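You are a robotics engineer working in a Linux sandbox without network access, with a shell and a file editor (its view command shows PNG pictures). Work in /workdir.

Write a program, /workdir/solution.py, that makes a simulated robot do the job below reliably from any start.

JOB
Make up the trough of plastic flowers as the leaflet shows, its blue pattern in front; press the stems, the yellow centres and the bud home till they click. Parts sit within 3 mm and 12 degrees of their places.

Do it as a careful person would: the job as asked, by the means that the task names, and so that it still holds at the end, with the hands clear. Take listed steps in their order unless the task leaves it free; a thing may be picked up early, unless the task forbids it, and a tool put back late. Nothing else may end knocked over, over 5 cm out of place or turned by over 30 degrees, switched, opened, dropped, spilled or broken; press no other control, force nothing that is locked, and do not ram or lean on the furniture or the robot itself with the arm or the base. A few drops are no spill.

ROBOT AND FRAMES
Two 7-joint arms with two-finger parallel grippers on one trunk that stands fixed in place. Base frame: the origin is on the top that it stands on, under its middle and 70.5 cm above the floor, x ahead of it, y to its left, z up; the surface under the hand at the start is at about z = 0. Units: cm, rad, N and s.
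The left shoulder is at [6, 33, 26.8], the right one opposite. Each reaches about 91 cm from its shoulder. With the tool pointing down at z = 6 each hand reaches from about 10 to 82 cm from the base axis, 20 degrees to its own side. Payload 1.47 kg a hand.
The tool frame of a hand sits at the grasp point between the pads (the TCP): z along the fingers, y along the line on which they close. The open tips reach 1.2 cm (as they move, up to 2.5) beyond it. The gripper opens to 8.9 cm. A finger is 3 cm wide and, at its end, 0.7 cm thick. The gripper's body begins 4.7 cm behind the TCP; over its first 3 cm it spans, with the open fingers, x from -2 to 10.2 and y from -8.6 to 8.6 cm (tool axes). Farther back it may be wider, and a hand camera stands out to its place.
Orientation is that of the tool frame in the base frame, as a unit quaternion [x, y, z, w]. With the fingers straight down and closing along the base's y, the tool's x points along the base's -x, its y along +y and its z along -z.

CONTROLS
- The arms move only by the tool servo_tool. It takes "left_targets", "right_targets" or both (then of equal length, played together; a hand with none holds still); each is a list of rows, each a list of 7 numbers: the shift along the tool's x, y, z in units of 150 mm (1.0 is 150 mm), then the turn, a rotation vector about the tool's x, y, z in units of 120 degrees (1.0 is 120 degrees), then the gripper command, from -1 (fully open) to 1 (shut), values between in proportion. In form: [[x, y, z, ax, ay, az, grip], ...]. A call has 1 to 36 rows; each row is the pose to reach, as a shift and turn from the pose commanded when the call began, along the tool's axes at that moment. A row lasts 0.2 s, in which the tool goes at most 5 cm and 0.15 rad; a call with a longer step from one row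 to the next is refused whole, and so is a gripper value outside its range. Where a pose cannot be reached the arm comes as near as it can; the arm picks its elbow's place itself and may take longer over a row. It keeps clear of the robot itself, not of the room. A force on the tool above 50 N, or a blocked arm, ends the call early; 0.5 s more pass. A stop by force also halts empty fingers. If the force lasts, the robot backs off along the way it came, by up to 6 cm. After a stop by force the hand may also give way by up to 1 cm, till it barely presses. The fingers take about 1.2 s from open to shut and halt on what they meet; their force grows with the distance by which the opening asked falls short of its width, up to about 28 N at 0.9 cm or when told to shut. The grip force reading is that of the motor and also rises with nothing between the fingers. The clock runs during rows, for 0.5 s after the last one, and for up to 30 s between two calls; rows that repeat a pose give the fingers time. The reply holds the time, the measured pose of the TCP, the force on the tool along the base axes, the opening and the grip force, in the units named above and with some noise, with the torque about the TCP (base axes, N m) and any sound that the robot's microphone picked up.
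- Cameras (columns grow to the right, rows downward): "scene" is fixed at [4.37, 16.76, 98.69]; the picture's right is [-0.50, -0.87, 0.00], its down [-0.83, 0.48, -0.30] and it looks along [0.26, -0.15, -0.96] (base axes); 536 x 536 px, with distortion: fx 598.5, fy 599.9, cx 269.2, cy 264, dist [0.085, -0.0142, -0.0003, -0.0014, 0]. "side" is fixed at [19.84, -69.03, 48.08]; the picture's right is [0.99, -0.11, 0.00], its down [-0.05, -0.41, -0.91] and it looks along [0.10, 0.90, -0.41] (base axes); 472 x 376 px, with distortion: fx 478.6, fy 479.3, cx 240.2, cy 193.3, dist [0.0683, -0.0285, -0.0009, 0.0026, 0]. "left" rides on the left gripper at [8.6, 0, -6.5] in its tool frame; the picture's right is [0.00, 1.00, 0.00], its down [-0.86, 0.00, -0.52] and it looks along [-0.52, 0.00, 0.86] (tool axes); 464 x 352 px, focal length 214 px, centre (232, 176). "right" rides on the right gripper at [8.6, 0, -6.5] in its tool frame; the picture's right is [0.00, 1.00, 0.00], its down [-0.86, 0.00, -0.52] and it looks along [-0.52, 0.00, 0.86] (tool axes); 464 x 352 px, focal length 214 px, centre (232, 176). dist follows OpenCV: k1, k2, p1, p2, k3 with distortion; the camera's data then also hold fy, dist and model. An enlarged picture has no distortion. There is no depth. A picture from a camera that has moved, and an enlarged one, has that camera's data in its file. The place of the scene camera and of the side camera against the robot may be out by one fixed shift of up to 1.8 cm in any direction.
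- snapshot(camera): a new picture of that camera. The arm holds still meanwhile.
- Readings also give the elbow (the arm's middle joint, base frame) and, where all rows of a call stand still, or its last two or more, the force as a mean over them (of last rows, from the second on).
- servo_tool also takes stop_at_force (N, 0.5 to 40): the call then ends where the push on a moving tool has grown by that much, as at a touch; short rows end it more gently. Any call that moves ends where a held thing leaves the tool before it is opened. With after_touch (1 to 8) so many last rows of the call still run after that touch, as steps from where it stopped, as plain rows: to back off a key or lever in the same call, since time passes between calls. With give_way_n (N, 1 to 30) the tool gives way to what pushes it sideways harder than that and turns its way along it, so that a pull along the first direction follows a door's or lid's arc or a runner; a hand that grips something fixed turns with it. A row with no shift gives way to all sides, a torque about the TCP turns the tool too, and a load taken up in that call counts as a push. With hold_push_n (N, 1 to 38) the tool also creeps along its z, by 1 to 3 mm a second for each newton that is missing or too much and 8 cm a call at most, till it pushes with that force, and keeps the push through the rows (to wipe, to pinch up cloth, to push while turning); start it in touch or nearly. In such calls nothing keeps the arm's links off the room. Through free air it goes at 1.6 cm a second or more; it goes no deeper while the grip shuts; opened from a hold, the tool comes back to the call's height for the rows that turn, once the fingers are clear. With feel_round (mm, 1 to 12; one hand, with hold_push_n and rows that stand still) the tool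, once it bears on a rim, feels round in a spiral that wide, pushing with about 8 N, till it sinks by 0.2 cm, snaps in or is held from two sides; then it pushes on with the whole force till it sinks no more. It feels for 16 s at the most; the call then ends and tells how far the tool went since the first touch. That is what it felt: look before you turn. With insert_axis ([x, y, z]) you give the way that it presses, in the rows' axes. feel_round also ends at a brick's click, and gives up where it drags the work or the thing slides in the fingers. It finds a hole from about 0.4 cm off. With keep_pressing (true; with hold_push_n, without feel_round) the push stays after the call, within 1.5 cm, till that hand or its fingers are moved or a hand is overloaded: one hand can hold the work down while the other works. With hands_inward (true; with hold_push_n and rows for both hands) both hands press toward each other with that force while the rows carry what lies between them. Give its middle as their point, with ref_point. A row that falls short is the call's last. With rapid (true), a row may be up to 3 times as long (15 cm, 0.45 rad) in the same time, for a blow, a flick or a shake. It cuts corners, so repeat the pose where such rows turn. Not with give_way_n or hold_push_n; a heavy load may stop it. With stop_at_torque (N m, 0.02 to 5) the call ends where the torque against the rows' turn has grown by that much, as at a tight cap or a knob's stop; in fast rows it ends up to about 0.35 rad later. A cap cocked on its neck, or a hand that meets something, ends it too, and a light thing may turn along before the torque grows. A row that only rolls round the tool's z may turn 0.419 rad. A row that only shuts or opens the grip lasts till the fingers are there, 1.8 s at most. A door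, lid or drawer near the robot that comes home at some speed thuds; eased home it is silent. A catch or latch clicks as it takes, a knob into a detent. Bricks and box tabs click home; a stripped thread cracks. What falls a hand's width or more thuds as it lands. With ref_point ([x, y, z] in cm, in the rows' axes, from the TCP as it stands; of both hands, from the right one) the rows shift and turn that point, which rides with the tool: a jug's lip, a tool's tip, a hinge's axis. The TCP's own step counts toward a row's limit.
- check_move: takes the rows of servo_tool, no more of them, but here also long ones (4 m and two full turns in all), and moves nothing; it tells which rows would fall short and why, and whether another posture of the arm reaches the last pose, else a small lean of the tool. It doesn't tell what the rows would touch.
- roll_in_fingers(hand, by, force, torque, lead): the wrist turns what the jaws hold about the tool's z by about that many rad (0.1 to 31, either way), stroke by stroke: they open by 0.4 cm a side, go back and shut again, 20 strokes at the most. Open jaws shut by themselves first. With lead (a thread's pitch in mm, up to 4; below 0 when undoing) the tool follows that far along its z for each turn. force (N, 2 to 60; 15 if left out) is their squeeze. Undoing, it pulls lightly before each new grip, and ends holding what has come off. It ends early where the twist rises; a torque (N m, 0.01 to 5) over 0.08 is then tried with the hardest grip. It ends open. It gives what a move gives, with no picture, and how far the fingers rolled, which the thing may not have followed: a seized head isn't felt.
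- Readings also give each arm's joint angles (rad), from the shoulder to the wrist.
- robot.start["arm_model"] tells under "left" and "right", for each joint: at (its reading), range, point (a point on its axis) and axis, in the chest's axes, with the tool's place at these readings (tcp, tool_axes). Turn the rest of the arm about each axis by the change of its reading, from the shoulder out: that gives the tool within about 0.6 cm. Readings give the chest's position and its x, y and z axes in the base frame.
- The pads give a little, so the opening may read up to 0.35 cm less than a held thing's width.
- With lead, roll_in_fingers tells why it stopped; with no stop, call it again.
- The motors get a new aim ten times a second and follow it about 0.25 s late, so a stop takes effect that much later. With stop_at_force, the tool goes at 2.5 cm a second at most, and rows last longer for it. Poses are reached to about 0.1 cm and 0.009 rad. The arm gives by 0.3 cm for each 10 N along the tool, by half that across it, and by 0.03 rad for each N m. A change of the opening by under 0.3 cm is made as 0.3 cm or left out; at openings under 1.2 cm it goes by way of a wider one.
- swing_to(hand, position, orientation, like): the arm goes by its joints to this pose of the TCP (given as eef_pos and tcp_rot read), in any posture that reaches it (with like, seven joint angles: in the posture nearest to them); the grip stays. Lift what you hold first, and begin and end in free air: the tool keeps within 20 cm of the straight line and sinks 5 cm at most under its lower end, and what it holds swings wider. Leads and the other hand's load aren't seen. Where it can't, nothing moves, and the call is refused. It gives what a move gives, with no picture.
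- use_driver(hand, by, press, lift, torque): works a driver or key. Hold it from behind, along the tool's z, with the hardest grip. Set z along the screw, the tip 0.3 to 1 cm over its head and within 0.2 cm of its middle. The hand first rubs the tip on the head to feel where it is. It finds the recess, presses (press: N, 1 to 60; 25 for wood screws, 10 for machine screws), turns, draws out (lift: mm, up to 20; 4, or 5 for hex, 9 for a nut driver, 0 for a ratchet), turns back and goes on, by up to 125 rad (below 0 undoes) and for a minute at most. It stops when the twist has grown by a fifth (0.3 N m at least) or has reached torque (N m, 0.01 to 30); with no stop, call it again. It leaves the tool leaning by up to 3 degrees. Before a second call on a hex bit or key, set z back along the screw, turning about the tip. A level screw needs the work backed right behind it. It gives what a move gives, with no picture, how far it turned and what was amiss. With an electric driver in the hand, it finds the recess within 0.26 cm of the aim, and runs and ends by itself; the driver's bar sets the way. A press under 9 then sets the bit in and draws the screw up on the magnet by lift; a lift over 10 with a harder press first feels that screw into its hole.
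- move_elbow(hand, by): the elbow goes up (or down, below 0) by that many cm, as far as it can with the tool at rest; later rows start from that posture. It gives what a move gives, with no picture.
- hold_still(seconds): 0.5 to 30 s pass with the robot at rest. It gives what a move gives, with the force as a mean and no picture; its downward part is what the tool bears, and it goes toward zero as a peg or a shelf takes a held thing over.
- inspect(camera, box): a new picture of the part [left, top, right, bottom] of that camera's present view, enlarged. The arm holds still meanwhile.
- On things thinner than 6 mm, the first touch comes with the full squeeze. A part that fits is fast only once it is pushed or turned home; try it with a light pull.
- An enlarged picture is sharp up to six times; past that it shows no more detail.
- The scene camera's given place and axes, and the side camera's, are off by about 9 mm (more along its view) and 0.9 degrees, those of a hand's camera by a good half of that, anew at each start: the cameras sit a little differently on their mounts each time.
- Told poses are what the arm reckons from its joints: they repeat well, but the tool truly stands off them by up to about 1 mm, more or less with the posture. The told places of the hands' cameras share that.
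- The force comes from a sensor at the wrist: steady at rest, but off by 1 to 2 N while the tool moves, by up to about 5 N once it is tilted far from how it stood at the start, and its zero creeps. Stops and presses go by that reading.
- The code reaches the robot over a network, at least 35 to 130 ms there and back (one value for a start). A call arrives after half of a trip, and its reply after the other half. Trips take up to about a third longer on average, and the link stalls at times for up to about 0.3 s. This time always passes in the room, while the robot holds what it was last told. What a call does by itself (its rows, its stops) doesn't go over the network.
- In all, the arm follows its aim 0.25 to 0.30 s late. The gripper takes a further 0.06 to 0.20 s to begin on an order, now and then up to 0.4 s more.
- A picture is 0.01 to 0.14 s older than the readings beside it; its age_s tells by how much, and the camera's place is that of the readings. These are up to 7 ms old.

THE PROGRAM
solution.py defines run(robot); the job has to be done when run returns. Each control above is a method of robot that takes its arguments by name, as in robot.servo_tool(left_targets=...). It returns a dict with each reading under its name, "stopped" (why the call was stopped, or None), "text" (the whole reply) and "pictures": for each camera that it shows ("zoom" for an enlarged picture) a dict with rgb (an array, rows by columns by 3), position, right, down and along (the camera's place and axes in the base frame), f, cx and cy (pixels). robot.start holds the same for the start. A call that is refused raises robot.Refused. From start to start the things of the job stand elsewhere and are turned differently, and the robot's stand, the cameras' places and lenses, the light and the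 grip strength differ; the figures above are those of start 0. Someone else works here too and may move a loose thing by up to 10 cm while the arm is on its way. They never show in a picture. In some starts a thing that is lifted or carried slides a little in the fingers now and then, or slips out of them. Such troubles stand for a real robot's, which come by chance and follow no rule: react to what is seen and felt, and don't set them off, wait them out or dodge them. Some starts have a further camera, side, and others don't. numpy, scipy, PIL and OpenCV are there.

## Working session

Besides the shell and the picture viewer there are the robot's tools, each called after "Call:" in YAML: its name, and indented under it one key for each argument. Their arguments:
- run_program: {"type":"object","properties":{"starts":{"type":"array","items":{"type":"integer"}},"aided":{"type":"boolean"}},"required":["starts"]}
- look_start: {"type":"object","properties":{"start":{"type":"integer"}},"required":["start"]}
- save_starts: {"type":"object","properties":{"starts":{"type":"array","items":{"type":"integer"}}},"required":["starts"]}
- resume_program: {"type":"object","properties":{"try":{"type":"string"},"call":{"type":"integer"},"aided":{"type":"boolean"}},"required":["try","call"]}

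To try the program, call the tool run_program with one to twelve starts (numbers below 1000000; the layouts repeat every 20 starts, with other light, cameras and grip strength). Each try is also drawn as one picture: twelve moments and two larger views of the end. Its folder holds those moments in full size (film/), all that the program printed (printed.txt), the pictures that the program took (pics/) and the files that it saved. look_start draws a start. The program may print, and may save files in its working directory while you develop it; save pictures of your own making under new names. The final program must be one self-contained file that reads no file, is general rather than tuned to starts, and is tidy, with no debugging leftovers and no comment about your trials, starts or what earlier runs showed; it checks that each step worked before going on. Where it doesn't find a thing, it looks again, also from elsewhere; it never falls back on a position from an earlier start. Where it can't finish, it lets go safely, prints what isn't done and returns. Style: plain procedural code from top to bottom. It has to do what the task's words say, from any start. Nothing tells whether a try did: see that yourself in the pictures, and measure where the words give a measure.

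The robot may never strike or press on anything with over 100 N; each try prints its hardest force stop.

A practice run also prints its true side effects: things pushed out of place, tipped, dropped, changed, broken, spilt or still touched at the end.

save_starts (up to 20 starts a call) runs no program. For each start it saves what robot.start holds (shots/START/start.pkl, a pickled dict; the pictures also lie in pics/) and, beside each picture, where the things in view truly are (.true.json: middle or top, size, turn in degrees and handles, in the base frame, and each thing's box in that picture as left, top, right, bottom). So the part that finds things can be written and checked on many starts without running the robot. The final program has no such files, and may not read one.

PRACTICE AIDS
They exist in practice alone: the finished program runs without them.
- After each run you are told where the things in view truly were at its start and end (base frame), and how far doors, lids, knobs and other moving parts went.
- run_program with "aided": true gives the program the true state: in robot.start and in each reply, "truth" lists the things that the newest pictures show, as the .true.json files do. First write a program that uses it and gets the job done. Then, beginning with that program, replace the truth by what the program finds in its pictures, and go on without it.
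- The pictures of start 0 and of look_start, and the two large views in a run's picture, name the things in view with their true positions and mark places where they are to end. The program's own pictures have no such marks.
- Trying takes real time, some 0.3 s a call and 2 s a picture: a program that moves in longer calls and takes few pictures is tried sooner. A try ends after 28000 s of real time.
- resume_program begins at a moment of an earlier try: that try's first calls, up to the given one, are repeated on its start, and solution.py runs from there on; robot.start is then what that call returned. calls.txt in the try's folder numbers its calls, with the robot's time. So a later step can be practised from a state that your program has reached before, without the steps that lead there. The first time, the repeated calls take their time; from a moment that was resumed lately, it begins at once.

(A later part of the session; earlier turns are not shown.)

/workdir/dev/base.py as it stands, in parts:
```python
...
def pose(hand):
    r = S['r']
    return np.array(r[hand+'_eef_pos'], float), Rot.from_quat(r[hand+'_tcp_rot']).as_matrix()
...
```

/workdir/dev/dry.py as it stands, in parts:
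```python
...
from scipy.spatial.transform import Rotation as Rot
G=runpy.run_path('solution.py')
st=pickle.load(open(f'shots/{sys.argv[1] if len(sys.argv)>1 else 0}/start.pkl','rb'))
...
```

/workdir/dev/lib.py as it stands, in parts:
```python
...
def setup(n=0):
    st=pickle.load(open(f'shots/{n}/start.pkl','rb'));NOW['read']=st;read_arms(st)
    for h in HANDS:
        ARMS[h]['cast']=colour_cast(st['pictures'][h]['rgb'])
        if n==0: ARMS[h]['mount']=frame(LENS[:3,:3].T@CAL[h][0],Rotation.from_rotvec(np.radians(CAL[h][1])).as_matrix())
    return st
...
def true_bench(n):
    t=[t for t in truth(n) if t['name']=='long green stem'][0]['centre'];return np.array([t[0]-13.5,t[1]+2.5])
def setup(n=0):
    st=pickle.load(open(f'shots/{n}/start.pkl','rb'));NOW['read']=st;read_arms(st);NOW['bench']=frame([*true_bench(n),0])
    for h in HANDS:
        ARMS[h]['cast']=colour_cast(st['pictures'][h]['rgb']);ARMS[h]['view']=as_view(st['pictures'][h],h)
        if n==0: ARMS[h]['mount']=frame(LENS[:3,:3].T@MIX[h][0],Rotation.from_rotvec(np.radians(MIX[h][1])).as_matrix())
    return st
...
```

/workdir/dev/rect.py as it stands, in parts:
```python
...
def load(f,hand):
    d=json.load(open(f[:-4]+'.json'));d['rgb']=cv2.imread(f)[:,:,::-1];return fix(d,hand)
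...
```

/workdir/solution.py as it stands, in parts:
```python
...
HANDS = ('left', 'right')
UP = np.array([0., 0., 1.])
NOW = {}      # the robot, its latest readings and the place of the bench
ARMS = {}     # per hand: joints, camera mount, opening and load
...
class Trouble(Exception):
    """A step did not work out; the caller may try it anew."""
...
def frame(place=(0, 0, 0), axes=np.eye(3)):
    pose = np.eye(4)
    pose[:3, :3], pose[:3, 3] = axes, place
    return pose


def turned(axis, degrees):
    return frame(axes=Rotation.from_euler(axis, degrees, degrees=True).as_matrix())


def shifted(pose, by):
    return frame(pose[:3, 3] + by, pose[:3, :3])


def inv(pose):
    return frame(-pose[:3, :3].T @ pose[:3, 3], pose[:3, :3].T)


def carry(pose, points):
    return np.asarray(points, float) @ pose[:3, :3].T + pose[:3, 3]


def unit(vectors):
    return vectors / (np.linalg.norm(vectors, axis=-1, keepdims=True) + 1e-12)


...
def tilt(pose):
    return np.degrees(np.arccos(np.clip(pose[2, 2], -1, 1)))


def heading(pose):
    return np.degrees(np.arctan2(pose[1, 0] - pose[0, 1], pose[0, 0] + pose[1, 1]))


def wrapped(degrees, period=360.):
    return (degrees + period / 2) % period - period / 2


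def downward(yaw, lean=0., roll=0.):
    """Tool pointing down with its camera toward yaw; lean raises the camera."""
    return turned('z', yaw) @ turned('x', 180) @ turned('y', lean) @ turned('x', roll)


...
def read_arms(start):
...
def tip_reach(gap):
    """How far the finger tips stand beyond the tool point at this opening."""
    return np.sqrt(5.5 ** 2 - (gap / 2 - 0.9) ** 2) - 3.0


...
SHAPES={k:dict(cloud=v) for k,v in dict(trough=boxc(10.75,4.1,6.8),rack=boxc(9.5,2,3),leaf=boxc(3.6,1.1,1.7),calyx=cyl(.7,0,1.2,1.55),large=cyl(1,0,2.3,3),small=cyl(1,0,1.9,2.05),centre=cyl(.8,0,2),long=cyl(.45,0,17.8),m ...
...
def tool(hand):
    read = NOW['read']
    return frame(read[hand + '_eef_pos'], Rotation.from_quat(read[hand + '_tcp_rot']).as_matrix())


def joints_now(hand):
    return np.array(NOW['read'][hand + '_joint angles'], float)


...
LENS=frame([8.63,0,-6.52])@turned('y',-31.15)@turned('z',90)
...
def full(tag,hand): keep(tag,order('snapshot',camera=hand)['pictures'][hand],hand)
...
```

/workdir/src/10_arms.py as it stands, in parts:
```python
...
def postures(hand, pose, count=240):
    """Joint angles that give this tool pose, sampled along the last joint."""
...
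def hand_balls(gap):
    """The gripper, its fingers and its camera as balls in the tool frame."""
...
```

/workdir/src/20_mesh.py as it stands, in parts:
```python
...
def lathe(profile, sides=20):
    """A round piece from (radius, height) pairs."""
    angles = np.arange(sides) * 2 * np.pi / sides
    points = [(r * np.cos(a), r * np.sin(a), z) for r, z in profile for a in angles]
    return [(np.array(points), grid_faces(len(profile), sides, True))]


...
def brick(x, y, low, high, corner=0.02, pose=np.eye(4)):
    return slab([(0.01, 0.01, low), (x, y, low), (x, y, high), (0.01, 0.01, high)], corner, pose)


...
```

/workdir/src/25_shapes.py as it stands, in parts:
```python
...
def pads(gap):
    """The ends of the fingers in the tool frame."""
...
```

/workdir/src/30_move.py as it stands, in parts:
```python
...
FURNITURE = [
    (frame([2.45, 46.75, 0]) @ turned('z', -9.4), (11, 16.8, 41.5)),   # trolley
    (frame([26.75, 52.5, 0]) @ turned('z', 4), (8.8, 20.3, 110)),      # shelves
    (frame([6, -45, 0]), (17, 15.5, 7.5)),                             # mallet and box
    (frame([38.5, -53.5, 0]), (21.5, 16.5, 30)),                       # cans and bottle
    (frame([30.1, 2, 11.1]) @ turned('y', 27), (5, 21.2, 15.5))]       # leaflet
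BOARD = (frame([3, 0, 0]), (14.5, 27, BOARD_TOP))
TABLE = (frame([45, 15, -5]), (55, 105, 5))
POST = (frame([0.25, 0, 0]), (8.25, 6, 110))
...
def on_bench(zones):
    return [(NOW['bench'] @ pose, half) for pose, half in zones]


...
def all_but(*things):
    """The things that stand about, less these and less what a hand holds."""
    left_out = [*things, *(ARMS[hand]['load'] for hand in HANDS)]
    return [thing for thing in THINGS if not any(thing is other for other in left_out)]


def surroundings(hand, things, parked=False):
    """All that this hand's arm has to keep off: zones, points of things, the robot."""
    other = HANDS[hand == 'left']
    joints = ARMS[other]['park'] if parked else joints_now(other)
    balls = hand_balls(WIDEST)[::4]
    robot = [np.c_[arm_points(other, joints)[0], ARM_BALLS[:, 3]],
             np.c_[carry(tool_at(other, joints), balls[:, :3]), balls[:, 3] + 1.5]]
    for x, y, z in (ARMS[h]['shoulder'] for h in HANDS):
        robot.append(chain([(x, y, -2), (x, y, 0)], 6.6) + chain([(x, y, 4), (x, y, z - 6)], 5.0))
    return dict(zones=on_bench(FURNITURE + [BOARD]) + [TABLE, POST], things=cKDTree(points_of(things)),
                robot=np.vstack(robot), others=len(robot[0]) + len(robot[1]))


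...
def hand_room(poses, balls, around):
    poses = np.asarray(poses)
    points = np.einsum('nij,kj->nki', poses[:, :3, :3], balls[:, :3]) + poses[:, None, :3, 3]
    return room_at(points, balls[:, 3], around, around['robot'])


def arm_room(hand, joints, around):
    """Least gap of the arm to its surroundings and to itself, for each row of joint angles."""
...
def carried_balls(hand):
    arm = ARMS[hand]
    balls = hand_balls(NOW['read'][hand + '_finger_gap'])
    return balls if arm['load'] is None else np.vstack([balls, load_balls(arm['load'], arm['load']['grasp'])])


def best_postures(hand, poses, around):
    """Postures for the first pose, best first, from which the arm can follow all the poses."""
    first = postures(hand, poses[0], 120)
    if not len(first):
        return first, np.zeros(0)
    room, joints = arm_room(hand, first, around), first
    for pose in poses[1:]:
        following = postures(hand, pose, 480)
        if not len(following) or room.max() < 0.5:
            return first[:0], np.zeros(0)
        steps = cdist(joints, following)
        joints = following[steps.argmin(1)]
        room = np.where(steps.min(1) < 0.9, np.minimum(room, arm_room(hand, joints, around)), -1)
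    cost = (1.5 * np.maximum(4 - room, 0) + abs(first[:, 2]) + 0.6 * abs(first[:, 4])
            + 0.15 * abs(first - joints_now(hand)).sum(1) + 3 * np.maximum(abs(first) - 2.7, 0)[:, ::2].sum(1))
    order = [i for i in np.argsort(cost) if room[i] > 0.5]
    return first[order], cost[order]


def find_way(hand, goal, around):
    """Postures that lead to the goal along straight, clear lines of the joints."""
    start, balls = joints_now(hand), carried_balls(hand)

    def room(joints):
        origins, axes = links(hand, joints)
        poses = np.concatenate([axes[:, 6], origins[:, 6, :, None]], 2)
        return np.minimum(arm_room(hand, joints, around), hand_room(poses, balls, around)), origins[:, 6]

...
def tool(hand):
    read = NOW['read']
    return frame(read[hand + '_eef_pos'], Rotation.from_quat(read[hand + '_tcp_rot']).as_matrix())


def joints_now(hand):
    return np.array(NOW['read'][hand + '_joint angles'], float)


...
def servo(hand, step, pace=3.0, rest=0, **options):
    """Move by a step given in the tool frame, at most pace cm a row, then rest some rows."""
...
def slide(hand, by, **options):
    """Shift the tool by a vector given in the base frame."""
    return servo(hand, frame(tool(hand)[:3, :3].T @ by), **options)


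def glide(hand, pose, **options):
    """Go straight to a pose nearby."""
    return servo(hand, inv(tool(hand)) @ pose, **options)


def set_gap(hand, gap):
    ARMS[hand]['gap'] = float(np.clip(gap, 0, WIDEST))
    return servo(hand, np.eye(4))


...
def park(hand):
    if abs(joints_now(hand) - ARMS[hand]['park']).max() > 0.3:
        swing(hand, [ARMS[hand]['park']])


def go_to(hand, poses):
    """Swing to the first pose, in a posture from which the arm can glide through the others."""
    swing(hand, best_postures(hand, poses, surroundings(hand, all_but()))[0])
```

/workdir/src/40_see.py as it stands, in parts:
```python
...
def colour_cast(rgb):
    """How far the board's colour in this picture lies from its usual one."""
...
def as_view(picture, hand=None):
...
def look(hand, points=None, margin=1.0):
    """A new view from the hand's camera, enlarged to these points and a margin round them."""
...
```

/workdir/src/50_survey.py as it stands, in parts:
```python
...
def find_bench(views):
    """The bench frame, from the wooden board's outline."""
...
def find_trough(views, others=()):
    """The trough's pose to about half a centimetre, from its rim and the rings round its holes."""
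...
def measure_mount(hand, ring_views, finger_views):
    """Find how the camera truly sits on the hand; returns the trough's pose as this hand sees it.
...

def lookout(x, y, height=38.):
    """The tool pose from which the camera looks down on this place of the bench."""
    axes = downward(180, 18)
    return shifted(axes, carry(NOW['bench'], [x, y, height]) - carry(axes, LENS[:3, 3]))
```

```bash
cd /workdir; python - <<'E'
s=open('/workdir/src/30_move.py').read()
s=s.replace("zones=on_bench(FURNITURE + [BOARD]) + [TABLE, POST]","zones=on_bench(FURNITURE + [BOARD] + NOW['unknown']) + [TABLE, POST]")
open('/workdir/src/30_move.py','w').write(s)
E
cat >> src/50_survey.py <<'E'

def half_of_bench(hand, x):
    """Corners of the patch that a hand's camera searches from the lookouts at this x."""
    y = 15 if hand == 'left' else -15
    return carry(NOW['bench'], [[x + a, y + b, 0] for a in (-13, 15) for b in (-18, 18)])


def lookouts(hand):
    side = 1 if hand == 'left' else -1
    return [(-9, 2 * side), (-9, 15 * side), (7, 15 * side), (7, 2 * side)]


def get_ready():
    """Find the bench, lift the hands clear, and measure each camera's seat while looking round."""
    start = NOW['read']
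    read_arms(start)
    for hand in HANDS:
        ARMS[hand]['cast'] = colour_cast(start['pictures'][hand]['rgb'])
        ARMS[hand]['view'] = as_view(start['pictures'][hand], hand)
    NOW['bench'] = find_bench([as_view(start['pictures']['scene'])] + [ARMS[hand]['view'] for hand in HANDS])
    NOW['unknown'] = [(frame([3, 0, 0]), (24, 30, 21))]
    for hand, place in zip(HANDS, ([22, 48, 56], [26, -40, 42])):
        slide(hand, (50 - tool(hand)[2, 3]) * UP, pace=2)
        ARMS[hand]['park'] = best_postures(hand, [shifted(downward(180), place)], surroundings(hand, []))[0][0]
    views = []
    for hand, other in (('right', 'left'), ('left', 'right')):
        park(other)
        go_to(hand, [lookout(x, y) for x, y in lookouts(hand)])
        order('hold_still', seconds=0.5)
        picture = order('snapshot', camera=hand)['pictures'][hand]
        ARMS[hand]['cast'] = colour_cast(picture['rgb'])
        whole = as_view(picture, hand)
        NOW['bench'] = find_bench([whole])
        trough = find_trough([whole])[0]
        set_gap(hand, 5)
        ring_views, finger_views = [], []
        for x, y in lookouts(hand):
            glide(hand, lookout(x, y))
            views.append(look(hand, half_of_bench(hand, x), 0))
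            ring_views.append(look(hand, carry(trough, HOLES), 4))
            if x > 0:
                finger_views.append(look(hand, carry(tool(hand), [[1.5, 3.5, 2.4], [1.5, -3.5, 2.4], [-1.5, 0, 2.4]]), 0.8))
        trough = measure_mount(hand, ring_views, finger_views)
        print(hand, LENS[:3, :3] @ ARMS[hand]['mount'][:3, 3], np.degrees(Rotation.from_matrix(ARMS[hand]['mount'][:3, :3]).as_rotvec()), trough[:3, 3], heading(trough))
    return views, trough
E
cat > dev/log.py <<'E'

import pickle,time
LOG=[];_order=order
def order(control,**a):
    r=_order(control,**a)
    if control in('snapshot','inspect'):
        d=dict(list(r['pictures'].values())[0] if control=='snapshot' else r['pictures']['zoom']);d['tag']=NOW.get('tag','');d['hand']=a['camera']
        d['read']={k:v for k,v in NOW['read'].items() if k not in('pictures','text','truth','arm_model')}
        d['jpg']=cv2.imencode('.jpg',d.pop('rgb'),[1,97,cv2.IMWRITE_JPEG_SAMPLING_FACTOR,cv2.IMWRITE_JPEG_SAMPLING_FACTOR_444])[1];LOG.append(d)
    return r
def dump(): pickle.dump(LOG,open('log.pkl','wb'))
def attempt(f,*a,**k):
    try: f(*a,**k);return True
    except Trouble as e: print('FAIL',str(e)[:200])
def brief(tag,hand):
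    r=NOW['read'];extra=[l for l in r['text'].split('\n') if l and not l.startswith(('left_','right_','chest','time','left joints','right joints','stopped in'))]
    print(tag,round(r['time'],1),np.array(r[hand+'_eef_pos']),'F',np.array(r[hand+'_contact_force']),'gap',round(r[hand+'_finger_gap'],2),r[hand+'_grasp_force'],(r['stopped'] or '')[:40],extra or '')
def watch(hand,P,dist,yaw,lean,up=-8.):
    R=downward(yaw,lean);a=np.radians(31.2+up);pose=shifted(R,np.array(P)-carry(R,[8.6,0,-6.5]+dist*np.array([-np.sin(a),0,np.cos(a)])))
    if hand_room([pose],carried_balls(hand),surroundings(hand,all_but()))[0]<1: raise Trouble('no room')
    go_to(hand,[pose])
np.set_printoptions(suppress=True,linewidth=200,precision=2)
E
cat > dev/mkx.sh <<'E'
#!/bin/bash
cd /workdir; cat src/*.py dev/log.py dev/$1.py > solution.py; python -m py_compile solution.py
E
cat > dev/t8.py <<'E'
def run(robot):
    NOW.update(robot=robot,read=robot.start,settled=True)
    try:
        NOW['tag']='survey';t=time.time()
        get_ready();print('time',NOW['read']['time'],time.time()-t)
        L='left';set_gap(L,8.9)
        for yaw,lean in((180,50),(130,45),(100,35),(250,45),(210,20)):
            if attempt(watch,L,[44,3,14],26,yaw,lean):
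                for tag,pts in(('budtop',[[44,.5,15],[44,.5,19.5]]),('longtop',[[44,5.5,14],[44,5.5,18.6]]),('foot',[[44,.5,3.8],[44,5.5,6]])):
                    NOW['tag']=tag;look(L,np.array(pts),1.2)
        NOW['tag']='props'
        for yaw,lean,P in((90,10,[35,-35,0]),(130,20,[40,-35,0])):
            if attempt(watch,L,P,48,yaw,lean,0): look(L)
        G=shifted(downward(180),[30,5,28]);go_to(L,[G])
        e=lambda P=G:np.r_[tool(L)[:3,3]-P[:3,3],np.degrees(Rotation.from_matrix(tool(L)[:3,:3]@P[:3,:3].T).as_rotvec())]
        print('swing',e())
        for k in range(4): servo(L,np.eye(4));print('zero',e())
        for k in range(3): order('hold_still',seconds=1);print('still',e())
        for k in range(6): slide(L,[0,0,1.0]);a=e();slide(L,[0,0,-1.0],pace=.2);print('updown',a,e())
        for k in range(8): slide(L,[0,0,-.3],pace=.1);print('down',e())
        for k in range(6): slide(L,[.03,0,0]);print('x',e())
        for k in range(4): slide(L,[0,0,-.3],pace=.1,rest=4);print('down rest',e())
    finally: dump()
E
sed -i "s/G=runpy.run_path('solution.py')/G=runpy.run_path('solution.py');G=G['run'].__globals__/" dev/dry.py
bash dev/mkx.sh t8; python dev/dry.py 0 2>&1 | tail -8
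```

```text
                      ~~~~~~~~^^^^^^^^
  File "solution.py", line 980, in run
    get_ready();print('time',NOW['read']['time'],time.time()-t)
    ~~~~~~~~~^^
  File "solution.py", line 932, in get_ready
    ARMS[hand]['park'] = best_postures(hand, [shifted(downward(180), place)], surroundings(hand, []))[0][0]
                         ~~~~~~~~~~~~~~~~~~~~~~~~~~~~~~~~~~~~~~~~~~~~~~~~~~~~~~~~~~~~~~~~~~~~~~~~~~~~~~~^^^
IndexError: index 0 is out of bounds for axis 0 with size 0
```

```bash
cd /workdir; python - <<'E'
exec(open('/workdir/dev/lib.py').read())
for n in (0,1,4,5):
  st=setup(n);NOW['unknown']=[(frame([3,0,0]),(24,30,21))]
  for hand,place in (('left',[22,48,56]),('left',[24,45,52]),('left',[28,36,52]),('right',[26,-40,42]),('right',[30,-35,42])):
    P=shifted(downward(180),place);Q=postures(hand,P,120);ar=surroundings(hand,[])
    b=best_postures(hand,[P],ar)
    print(n,hand,place,len(Q),arm_room(hand,Q,ar).max() if len(Q) else None,hand_room([P],hand_balls(8.9),ar),b[0][:1],b[1][:1])
E
```

```text
0 left [22, 48, 56] 127 1.269054586868097 [4.] [[ 1.238 -0.918 -0.405  1.359 -0.617  2.571 -2.697]] [5.354]
0 left [24, 45, 52] 152 1.269054586868097 [4.] [[ 1.097 -0.962 -0.438  1.616 -0.522  2.37  -2.697]] [5.237]
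0 left [28, 36, 52] 157 1.269054586868097 [4.] [[ 0.941 -0.748 -0.409  1.661 -0.331  2.16  -2.697]] [5.004]
0 right [26, -40, 42] 174 4.0 [4.] [[ 0.871 -1.059 -0.443  2.091 -0.429  2.026 -2.697]] [1.026]
0 right [30, -35, 42] 172 4.0 [4.] [[ 0.838 -0.877 -0.429  2.07  -0.343  1.883 -2.697]] [0.898]
1 left [22, 48, 56] 127 1.2742158217759796 [4.] [[ 0.008 -0.57  -0.321  1.466 -0.214  2.21   2.748]] [5.264]
1 left [24, 45, 52] 152 1.2742158217759796 [4.] [[-0.016 -0.655 -0.242  1.69  -0.169  2.087  2.849]] [5.578]
1 left [28, 36, 52] 157 1.2742158217759796 [4.] [[ 0.94  -0.748 -0.409  1.661 -0.331  2.16  -2.697]] [6.091]
1 right [26, -40, 42] 174 4.0 [4.] [[ 0.872 -1.059 -0.444  2.091 -0.43   2.027 -2.697]] [1.296]
1 right [30, -35, 42] 172 4.0 [4.] [[ 0.839 -0.877 -0.43   2.07  -0.344  1.884 -2.697]] [1.158]
4 left [22, 48, 56] 127 0.3000000000000007 [4.] [] []
4 left [24, 45, 52] 152 0.3000000000000007 [4.] [] []
4 left [28, 36, 52] 157 0.3000000000000007 [4.] [] []
4 right [26, -40, 42] 174 4.0 [4.] [[ 0.871 -1.059 -0.443  2.091 -0.429  2.026 -2.697]] [1.232]
4 right [30, -35, 42] 172 4.0 [4.] [[ 0.838 -0.877 -0.429  2.07  -0.343  1.883 -2.697]] [1.094]
5 left [22, 48, 56] 127 0.28000000000000114 [4.] [] []
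5 left [24, 45, 52] 152 0.28000000000000114 [4.] [] []
5 left [28, 36, 52] 157 0.28000000000000114 [4.] [] []
5 right [26, -40, 42] 174 4.0 [4.] [[ 0.939 -1.085 -0.453  2.084 -0.452  2.053 -2.647]] [1.046]
5 right [30, -35, 42] 172 4.0 [4.] [[ 0.916 -0.903 -0.454  2.064 -0.373  1.905 -2.647]] [0.94]
```

```bash
cd /workdir; sed -i "s/NOW\['unknown'\] = .*/NOW['unknown'] = [(frame([3, 0, 0]), (18, 27, 10)), (frame([13.5, 0, 0]), (5, 14, 22))]/; s/(\[22, 48, 56\], \[26, -40, 42\])/([24, 44, 54], [28, -38, 42])/" src/50_survey.py
cat > dev/mock.py <<'E'
"""Kinematic stand-in with a flat-colour renderer, for dry runs: mock.py start [seed]"""
import sys,pickle,runpy,numpy as np,os,glob,json,cv2,time
from scipy.spatial.transform import Rotation as Rot
os.chdir('/workdir')
G=runpy.run_path(os.environ.get('SOL','solution.py'))['run'].__globals__
for k in 'frame turned shifted inv carry unit tilt heading SHAPES LENS postures tip_reach pads brick lathe HOLES hand_balls apart PIN wrapped'.split(): globals()[k]=G[k]
N=int(sys.argv[1]);rng=np.random.default_rng(int(sys.argv[2]) if len(sys.argv)>2 else N)
st=pickle.load(open(f'shots/{N}/start.pkl','rb'))
T={}
for f in glob.glob(f'shots/{N}/pics/*.true.json'):
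    for t in json.load(open(f))['things']: T[(t['name'],tuple(t['centre']))]=t
T=list(T.values());c=[t for t in T if t['name']=='long green stem'][0]['centre'];B=frame([c[0]-13.5,c[1]+2.5,0])
RGB=dict(green=(70,135,60),red=(190,45,45),pink=(215,100,160),orange=(225,120,40),yellow=(225,195,50),white=(215,215,210),wood=(175,152,112),dark=(40,42,40),table=(48,56,52))
def ground(P):
    q=carry(inv(B),P);return np.where((abs(q[...,0]-3)<14.5)&(abs(q[...,1])<27),.8,0)
def rest(kind,pose):
    P=carry(pose,SHAPES[kind]['cloud']);return shifted(pose,[0,0,(ground(P)-P[:,2]).max()])
W=[]
def add(kind,colour,pose): W.append(dict(kind=kind,colour=colour,pose=pose));return W[-1]
add('rack','wood',B@frame([13.5,0,.8]))
for k,y in(('medium',7.5),('short',2.5),('long',-2.5),('bud',-7.5)): add(k,'green',B@frame([13.5,y,.8]))
for t in T:
    n=t['name'];kind=[k for k in('trough','leaf','calyx','large','small','centre','stem') if k in n][0]
    if kind=='stem': continue
    col=[k for k in('red','pink','orange','yellow','white') if k in n] or ['green']
    s=-1 if t['centre'][0]<B[0,3] else 1
    R=turned('y',s*t['tilt'])@turned('z',t['yaw']) if kind!='centre' else turned('z',t['yaw'])@turned('y',90)
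    if kind=='leaf' and t['tilt']: R=turned('z',t['yaw'])@turned('x',t['tilt'])
    w=add(kind,col[0],rest(kind,frame(t['centre'])@R@frame(-SHAPES[kind]['middle'])))
    if kind=='trough': TR=w
EXTRA=pickle.load(open('dev/extra.pkl','rb')).get(N,[]) if os.path.exists('dev/extra.pkl') else []
for P in EXTRA: add('centre','yellow',P)
while sum(w['kind']=='centre' for w in W)<3:
    p=np.r_[B[:2,3]+rng.uniform([-16,-15],[-7,18]),1]
    pts=np.vstack([carry(w['pose'],SHAPES[w['kind']]['cloud']) for w in W])
    if np.linalg.norm(pts[:,:2]-p[:2],axis=1).min()>2 and np.hypot(p[0]-6,p[1]-33)>10 and p[0]>11 and abs(p[0]-B[0,3]+11.5)>1.2: add('centre','yellow',rest('centre',frame(p)@turned('z',rng.uniform(0,360))@turned('y',90)@frame([0,0,-1])))
def tris(pieces,size=9):
    t=np.vstack([p[f] for p,f in pieces]);out=[]
    while len(t):
        l=np.linalg.norm(t-np.roll(t,1,1),axis=2);k=l.argmax(1);ar=np.linalg.norm(np.cross(t[:,1]-t[:,0],t[:,2]-t[:,0]),axis=1);big=(l.max(1)>size)
        out.append(t[~big&(ar>1e-5)]);t=t[big&(ar>1e-3)];k=k[big&(ar>1e-3)];i=np.arange(len(t));a,b,c=t[i,k],t[i,k-1],t[i,k-2];m=(a+b)/2
        t=np.r_[np.stack([a,m,c],1),np.stack([m,b,c],1)]
    return np.vstack(out)
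MESH={k:[(tris(v['pieces'],2.5),None,0)] for k,v in SHAPES.items() if k not in('trough','board')}
MESH['rack']=[(tris(brick(2,9.5,0,3),2),None,-1)]
tt=tris(SHAPES['trough']['pieces'],2);soil=abs(tt[:,:,2]-6.2).max(1)<.01
MESH['trough']=[(tt[~soil],None,-.5),(tt[soil],'wood',-1.2)]+[(tris(lathe([(.01,0),(.8,0)]))+h,'dark',.2) for h in HOLES]
MESH['bud'].append((tris(lathe([(0.42,15.7),(0.85,16.2),(0.95,16.9),(0.8,17.7),(0.2,18.7),(0.01,18.7)])),'white',0))
MOUNT={h:frame(rng.normal(0,.35,3),Rot.from_rotvec(rng.normal(0,.005,3)).as_matrix()) for h in('left','right')}
class Mock:
    Refused=type('Refused',(Exception,),{})
    def __init__(s):
        s.start=st;s.r={k:v for k,v in st.items() if k not in('pictures','arm_model')};s.held={'left':None,'right':None};s.pics=0;s.calls=0
        s.P={h:frame(st[h+'_eef_pos'],Rot.from_quat(st[h+'_tcp_rot']).as_matrix()) for h in s.held};s.cmd=dict(s.P);s.gap={h:8.87 for h in s.held};s.F={h:0 for h in s.held};s.warned=set()
    def reply(s,stopped=None,text=''):
        s.calls+=1;r=dict(s.r,stopped=stopped,text=text)
        for h,P in s.P.items():
            r[h+'_eef_pos']=list(P[:3,3].round(2));r[h+'_tcp_rot']=list(Rot.from_matrix(P[:3,:3]).as_quat().round(3));r[h+'_finger_gap']=s.gap[h];r[h+'_contact_force']=[0,0,s.F[h]];r[h+'_grasp_force']=20. if s.held[h] else 0.1
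        return r
    def warn(s,t):
        if t[:30] not in s.warned: s.warned.add(t[:30]);print('   MOCK',round(s.r['time']),t)
    def put(s,h,P,like):
        Q=postures(h,P,960)
        if not len(Q): s.warn(f'UNREACHABLE {h} {P[:3,3]}');return
        q=Q[np.argmin(((Q-like)**2).sum(1))];s.r[h+'_joint angles']=list(q);s.P[h]=P
        if abs(q-like).max()>.7: s.warn(f'JUMP {h} {P[:3,3]}')
        if s.held[h]: s.held[h]['pose']=P@s.held[h]['g']
    def swing_to(s,hand,position,orientation,like=None):
        s.cmd[hand]=frame(position,Rot.from_quat(orientation).as_matrix());s.put(hand,s.cmd[hand],np.array(like));s.r['time']+=3
        w=s.held[hand]
        if w and rng.random()<float(os.environ.get('SLIP',0)):
            s.held[hand]=None;s.gap[hand]=.1;R=[turned('z',0),turned('x',180)][rng.random()<float(os.environ.get('FLIP',0))] if w['kind'] in('leaf','calyx','large','small') else turned('y',90)
            while 1:
                w['pose']=rest(w['kind'],frame(np.r_[B[:2,3]+rng.uniform([-14,-22],[14,22]),1])@turned('z',rng.uniform(0,360))@R@frame(-SHAPES[w['kind']]['middle']))
                if G['cKDTree'](s.pts(w)[:,:2]).query(carry(w['pose'],SHAPES[w['kind']]['cloud'])[:,:2])[0].min()>.3: break
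            print('   MOCK slip',w['kind'],w['pose'][:3,3],round(tilt(w['pose'])))
        return s.reply()
    def pts(s,*but): return np.vstack([carry(w['pose'],SHAPES[w['kind']]['cloud']) for w in W if not any(w is b for b in but)])
    def floor(s,w,pose):
        """height of the origin at which w comes to rest straight below, and what it sits on"""
        k=w['kind'];o=pose[:3,3]
        if tilt(pose)<8:
            if k in('short','medium','long','bud'):
                for hole in carry(TR['pose'],HOLES):
                    if np.linalg.norm(hole[:2]-o[:2])<.2: return hole[2]-2.5+(0 if w.get('snapped') else .14),'hole'
            for u in W:
                if u['kind'] in('short','medium','long') and u is not w and tilt(u['pose'])<8 and k!='trough':
                    d=np.linalg.norm(u['pose'][:2,3]-o[:2]);top=u['pose'][2,3]+SHAPES[u['kind']]['height']
                    if d<.14 or (d<.4 and o[2]<top-.3):
                        if k=='leaf': return u['pose'][2,3]+4.1,u
                        return top-PIN+dict(calyx=0,large=1.16,small=1.76,centre=2.36 if w.get('snapped') else 2.5)[k],u
                    if d<.9 and o[2]>top-.3: return top,'pin top'
        return rest(k,pose)[2,3],None
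    def depth(s,h,P):
        w=s.held[h]
        if w: pose=P@w['g'];return s.floor(w,pose)[0]-pose[2,3],w
        if s.gap[h]<.3:
            tip=carry(P,[0,0,tip_reach(0)])
            for u in W:
                if u['kind'] in('short','medium','long','bud','centre') and tilt(u['pose'])<8 and np.linalg.norm(u['pose'][:2,3]-tip[:2])<.8 and 0<u['pose'][2,3]+SHAPES[u['kind']]['height']-tip[2]<4 and not(u['kind']!='centre' and any(v['kind']=='centre' and np.linalg.norm(v['pose'][:2,3]-tip[:2])<.8 for v in W)): return u['pose'][2,3]+SHAPES[u['kind']]['height']-tip[2],u
        return -1,None
    def servo_tool(s,left_targets=None,right_targets=None,stop_at_force=None,**kw):
        stopped=None;text=''
        for h,rows in(('left',left_targets),('right',right_targets)):
            if rows is None: continue
            assert 1<=len(rows)<=36
            P0=s.cmd[h];last=np.zeros(7);F0=s.F[h]
            for row in map(np.array,rows):
                assert np.linalg.norm((row-last)[:3])*15<=5.001 and np.linalg.norm((row-last)[3:6])*2.0944<=0.15 and abs(row[6])<=1;last=row
                P=s.cmd[h]=P0@frame(row[:3]*15,Rot.from_rotvec(row[3:6]*2.0944).as_matrix());s.r['time']+=.2
                d,w=s.depth(h,P)
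                if d*13>float(os.environ.get('SNAP',20)) and not w.get('snapped') and s.floor(w,w['pose'])[1] is not None and w['kind'] in('short','medium','long','bud','centre'):
                    w['snapped']=True;text='heard: snap'
                    if not s.held[h]: w['pose']=shifted(w['pose'],[0,0,-.14])
                    d,w=s.depth(h,P)
                s.F[h]=max(d,0)*13;s.put(h,shifted(P,[0,0,max(d,0)]),np.array(s.r[h+'_joint angles']))
                if stop_at_force and s.F[h]-F0>stop_at_force: stopped='the force';break
            want=min((1-row[6])*4.45,8.87);w=s.held[h]
            if w and want>s.gap[h]+.05:
                s.held[h]=None;z,on=s.floor(w,w['pose']);fall=w['pose'][2,3]-z;w['pose']=shifted(w['pose'],[0,0,-fall]);s.F[h]=0;s.cmd[h]=s.P[h]
                if on is None and tilt(w['pose'])<40 and w['kind'] in('leaf','calyx','large','small'): w['pose']=rest(w['kind'],frame(w['pose'][:3,3])@turned('z',heading(w['pose'])))
                if fall>3.2 or on=='pin top': s.warn(f"DROP {w['kind']} {fall:.1f} {on if not isinstance(on,dict) else ''}")
                w=None
            if not w:
                for u in W:
                    q=carry(inv(s.P[h])@u['pose'],SHAPES[u['kind']]['cloud']);tip=tip_reach(want)
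                    q=q[(abs(q[:,0])<1.45)&(q[:,2]<tip-.1)&(q[:,2]>tip-4)&(abs(q[:,1])<s.gap[h]/2+.1)]
                    if len(q)>3 and np.ptp(q[:,1])>want and want<s.gap[h]:
                        u['g']=shifted(inv(s.P[h])@u['pose'],[0,-(q[:,1].max()+q[:,1].min())/2,0]);s.held[h]=u;u['pose']=s.P[h]@u['g'];want=np.ptp(q[:,1]);break
                s.gap[h]=want
            b=hand_balls(s.gap[h]);p=carry(s.P[h],b[:,:3]);room=min((G['cKDTree'](s.pts(s.held[h])).query(p)[0]-b[:,3]).min(),(p[:,2]-b[:,3]-ground(p)).min())
            if room<-.08 and s.gap[h]>.3: s.warn(f'TOUCH {h} {s.P[h][:3,3]} {room:.2f}')
            s.r['time']+=.5
        return s.reply(stopped,text)
    def hold_still(s,seconds): s.r['time']+=seconds;return s.reply()
    def render(s,h,box):
        s.pics+=1;k=min(464/(box[2]-box[0]),352/(box[3]-box[1]));size=(round((box[2]-box[0])*k),round((box[3]-box[1])*k));f=213.5*k;c=(np.array([232,176])-box[:2])*k
        told=s.P[h]@LENS;E=inv(told@MOUNT[h]);im=np.full((size[1]*2,size[0]*2,3),RGB['table'],np.uint8)
        def paint(items):
            t=np.vstack([i[0] for i in items]);col=np.vstack([np.tile(RGB[i[1]],(len(i[0]),1)) for i in items]);bias=np.concatenate([np.full(len(i[0]),i[2]) for i in items])
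            n=unit(np.cross(t[:,1]-t[:,0],t[:,2]-t[:,0]));col=col*(.65+.35*abs(n[:,2:]));q=carry(E,t);ok=q[:,:,2].min(1)>1;q,col,bias=q[ok],col[ok],bias[ok]
            u=(q[:,:,:2]/q[:,:,2:]*f+c)*2-.5;ok=(u.max(1)>0).all(1)&(u.min(1)<np.array(size)*2).all(1);d=np.linalg.norm(q.mean(1),axis=1)-bias
            u=np.round(np.clip(u,-1e5,1e5)*16).astype(np.int32)
            for i in np.flatnonzero(ok)[np.argsort(-d[ok])]: cv2.fillConvexPoly(im,u[i],col[i].tolist(),shift=4)
        paint([(carry(B,BT),'wood',0)])
        paint([(carry(w['pose'],t),c_ or w['colour'],b) for w in W for t,c_,b in MESH[w['kind']]]+[(carry(s.P[h],tris(pads(s.gap[h])['pieces'],1.5)),'dark',0)])
        im=cv2.GaussianBlur(cv2.resize(im,size,interpolation=cv2.INTER_AREA).astype(np.float32),(0,0),.6)+rng.normal(0,2,(*size[::-1],3))
        im=np.clip(im,0,255).astype(np.uint8)
        if os.environ.get('PICS'): cv2.imwrite(f'/tmp/mock_{s.pics:03d}.png',im[:,:,::-1])
        return dict(rgb=im,position=told[:3,3],right=told[:3,0],down=told[:3,1],along=told[:3,2],f=f,cx=c[0],cy=c[1])
    def inspect(s,camera,box):
        assert 0<=box[0]<box[2]<=464 and 0<=box[1]<box[3]<=352,box
        return dict(pictures=dict(zoom=s.render(camera,box)))
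    def snapshot(s,camera): return dict(pictures={camera:s.render(camera,[0,0,464,352]) if camera in s.P else st['pictures'][camera]})
BT=tris(SHAPES['board']['pieces'],8)
for h in MOUNT: print('   MOCK mount',h,LENS[:3,:3]@MOUNT[h][:3,3],np.degrees(Rot.from_matrix(MOUNT[h][:3,:3]).as_rotvec()))
os.chdir('/tmp');m=Mock();t=time.time();G['run'](m)
bad=0
for w in W:
    if w['kind'] in('rack','trough'): continue
    z,on=m.floor(w,w['pose']);rel=inv(TR['pose'])@w['pose'];spin=wrapped(heading(rel)-60*(w['kind']=='leaf'),SHAPES[w['kind']]['period'])
    if on is None or abs(z-w['pose'][2,3])>.05 or abs(spin)>8 or (SHAPES[w['kind']]['period']==15 and not w.get('snapped')): bad+=1;print('   MOCK not home',w['kind'],w['colour'],rel[:3,3],round(spin))
print(f'MOCK start {N}: {bad} bad, robot time {m.r["time"]:.0f}, pics {m.pics}, calls {m.calls}, cpu {time.time()-t:.0f}, trough {TR["pose"][:3,3]} {heading(TR["pose"]):.0f}')
E
bash dev/mkx.sh t8; PICS=1 python dev/mock.py 0 2>&1 | grep -v 'not home' | head -30
```

```text
   MOCK mount left [ 0.49 -0.25  0.04] [ 0.01 -0.67 -0.06]
   MOCK mount right [ 0.32 -0.44 -0.03] [-0.09  0.12  0.3 ]
right [ 0.32 -0.42 -0.04] [-0.08  0.06  0.28] [30.5   7.97  0.79] -90.00081555043805
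   MOCK 32 JUMP left [43.85 18.64 29.12]
left [ 0.49 -0.26  0.04] [ 0.01 -0.6  -0.05] [30.51  8.03  0.78] -90.00081357047664
time 33.199999999999974 7.96434473991394
FAIL no room
FAIL there is no free way for the left arm
FAIL there is no free way for the left arm
FAIL no room
FAIL no room
swing [ 0.  0.  0. -0.  0.  0.]
zero [ 0.  0.  0. -0.  0.  0.]
zero [ 0.  0.  0. -0.  0.  0.]
zero [ 0.  0.  0. -0.  0.  0.]
zero [ 0.  0.  0. -0.  0.  0.]
still [ 0.  0.  0. -0.  0.  0.]
still [ 0.  0.  0. -0.  0.  0.]
still [ 0.  0.  0. -0.  0.  0.]
updown [ 0.  0.  1. -0.  0.  0.] [ 0.  0.  0. -0.  0.  0.]
updown [ 0.  0.  1. -0.  0.  0.] [ 0.  0.  0. -0.  0.  0.]
updown [ 0.  0.  1. -0.  0.  0.] [ 0.  0.  0. -0.  0.  0.]
updown [ 0.  0.  1. -0.  0.  0.] [ 0.  0.  0. -0.  0.  0.]
updown [ 0.  0.  1. -0.  0.  0.] [ 0.  0.  0. -0.  0.  0.]
updown [ 0.  0.  1. -0.  0.  0.] [ 0.  0.  0. -0.  0.  0.]
down [ 0.   0.  -0.3 -0.   0.   0. ]
down [ 0.   0.  -0.6 -0.   0.   0. ]
down [ 0.   0.  -0.9 -0.   0.   0. ]
down [ 0.   0.  -1.2 -0.   0.   0. ]
down [ 0.   0.  -1.5 -0.   0.   0. ]
```

```bash
cd /workdir; python - <<'E'
s=open('/workdir/src/30_move.py').read()
a=s.index('def best_postures');b=s.index('def find_way')
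s=s[:a]+'''def best_postures(hand, poses, around):
    """Postures for the first pose, best first, from which the arm can follow all the poses; and their costs."""
    first = joints = postures(hand, poses[0], 120)
    room, strain = np.full(len(first), 9.), np.zeros(len(first))
    for k, pose in enumerate(poses):
        following = postures(hand, pose, 480) if k else first
        if not len(following) or not (room > 0.5).any():
            return first[:0], strain[:0]
        steps = cdist(joints, following)
        joints = following[steps.argmin(1)]
        room = np.where(steps.min(1) < 0.9, np.minimum(room, arm_room(hand, joints, around)), -1)
        spare = np.minimum(joints - ARMS[hand]['range'][:, 0], ARMS[hand]['range'][:, 1] - joints)
        strain = np.maximum(strain, 6 * np.maximum(0.45 - spare, 0).sum(1) + 2 * steps.min(1))
    cost = (1.5 * np.maximum(4 - room, 0) + strain + abs(first[:, 2]) + 0.6 * abs(first[:, 4])
            + 0.15 * abs(first - joints_now(hand)).sum(1))
    ranks = [k for k in np.argsort(cost) if room[k] > 0.5]
    return first[ranks], cost[ranks]


'''+s[b:]
open('/workdir/src/30_move.py','w').write(s)
s=open('/workdir/src/50_survey.py').read()
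s=s.replace('''def lookout(x, y, height=38.):
    """The tool pose from which the camera looks down on this place of the bench."""
    axes = downward(180, 18)''','''def lookout(hand, x, y, height=38.):
    """The tool pose from which the camera looks down on this place of the bench."""
    axes = downward(205 if hand == 'left' else 170, 18)''').replace('lookout(x, y)','lookout(hand, x, y)').replace('            if x > 0:\n','            if abs(y) < 5:\n')
open('/workdir/src/50_survey.py','w').write(s)
E
python - <<'E'
exec(open('/workdir/dev/lib.py').read())
for n in (0,1,3,4,5,18):
  st=setup(n);NOW['unknown']=[(frame([3, 0, 0]), (18, 27, 10)), (frame([13.5, 0, 0]), (5, 14, 22))]
  for hand, place in zip(HANDS, ([24, 44, 54], [28, -38, 42])): ARMS[hand]['park'] = best_postures(hand, [shifted(downward(180), place)], surroundings(hand, []))[0][0]
  for hand in HANDS:
    ar=surroundings(hand,[],True);P=[lookout(hand,x,y) for x,y in lookouts(hand)];b=best_postures(hand,P,ar)
    print(n,hand,hand_room(P,hand_balls(5),ar),b[0][:1],b[1][:1],ARMS[hand]['park'])
E
```

```text
0 left [4.    4.    3.533 4.   ] [[ 0.421 -0.513  0.105  2.327  0.305  1.517 -2.244]] [5.024] [ 1.232 -0.935 -0.418  1.511 -0.536  2.449 -2.597]
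0 right [4. 4. 4. 4.] [[ 0.203 -0.044  0.688  1.895  0.304  1.444 -2.143]] [2.785] [ 1.005 -1.036 -0.475  2.071 -0.45   2.012 -2.597]
1 left [4.    4.    3.533 4.   ] [[ 0.196 -0.65   0.039  2.409  0.214  1.632 -2.496]] [4.165] [-0.542 -0.58  -0.003  1.601 -0.002  2.12   2.597]
1 right [4. 4. 4. 4.] [[ 0.969  0.248  0.055  1.555  0.28   1.46  -1.992]] [2.142] [ 1.006 -1.036 -0.476  2.07  -0.451  2.012 -2.597]
3 left [4.    4.    3.533 4.   ] [[ 0.24  -0.598  0.129  2.376  0.29   1.589 -2.395]] [4.284] [ 1.407 -0.99  -0.386  1.486 -0.579  2.529 -2.445]
3 right [4. 4. 4. 4.] [[ 0.75   0.104  0.229  1.742  0.265  1.434 -2.042]] [1.975] [ 1.005 -1.036 -0.475  2.07  -0.45   2.012 -2.597]
4 left [4.    4.    3.533 4.   ] [[ 0.427 -0.9   -0.222  2.527  0.038  1.736 -2.395]] [4.355] [-0.541 -0.58  -0.004  1.601 -0.002  2.12   2.597]
4 right [3.796 4.    4.    4.   ] [] [] [ 1.005 -1.036 -0.475  2.071 -0.45   2.012 -2.597]
5 left [4.    4.    3.533 4.   ] [[-0.07  -0.779  0.494  2.402  0.543  1.704 -2.445]] [5.066] [-0.541 -0.579 -0.003  1.6   -0.002  2.121  2.597]
5 right [4. 4. 4. 4.] [[ 0.973 -0.133  0.023  2.007  0.296  1.401 -2.042]] [1.875] [ 1.006 -1.035 -0.476  2.07  -0.451  2.012 -2.597]
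18 left [4.    4.    3.533 4.   ] [[ 0.054 -0.677  0.014  2.421  0.158  1.675 -2.647]] [4.57] [-0.542 -0.58  -0.002  1.601 -0.002  2.12   2.597]
18 right [4. 4. 4. 4.] [] [] [ 1.006 -1.036 -0.476  2.07  -0.451  2.012 -2.597]
```

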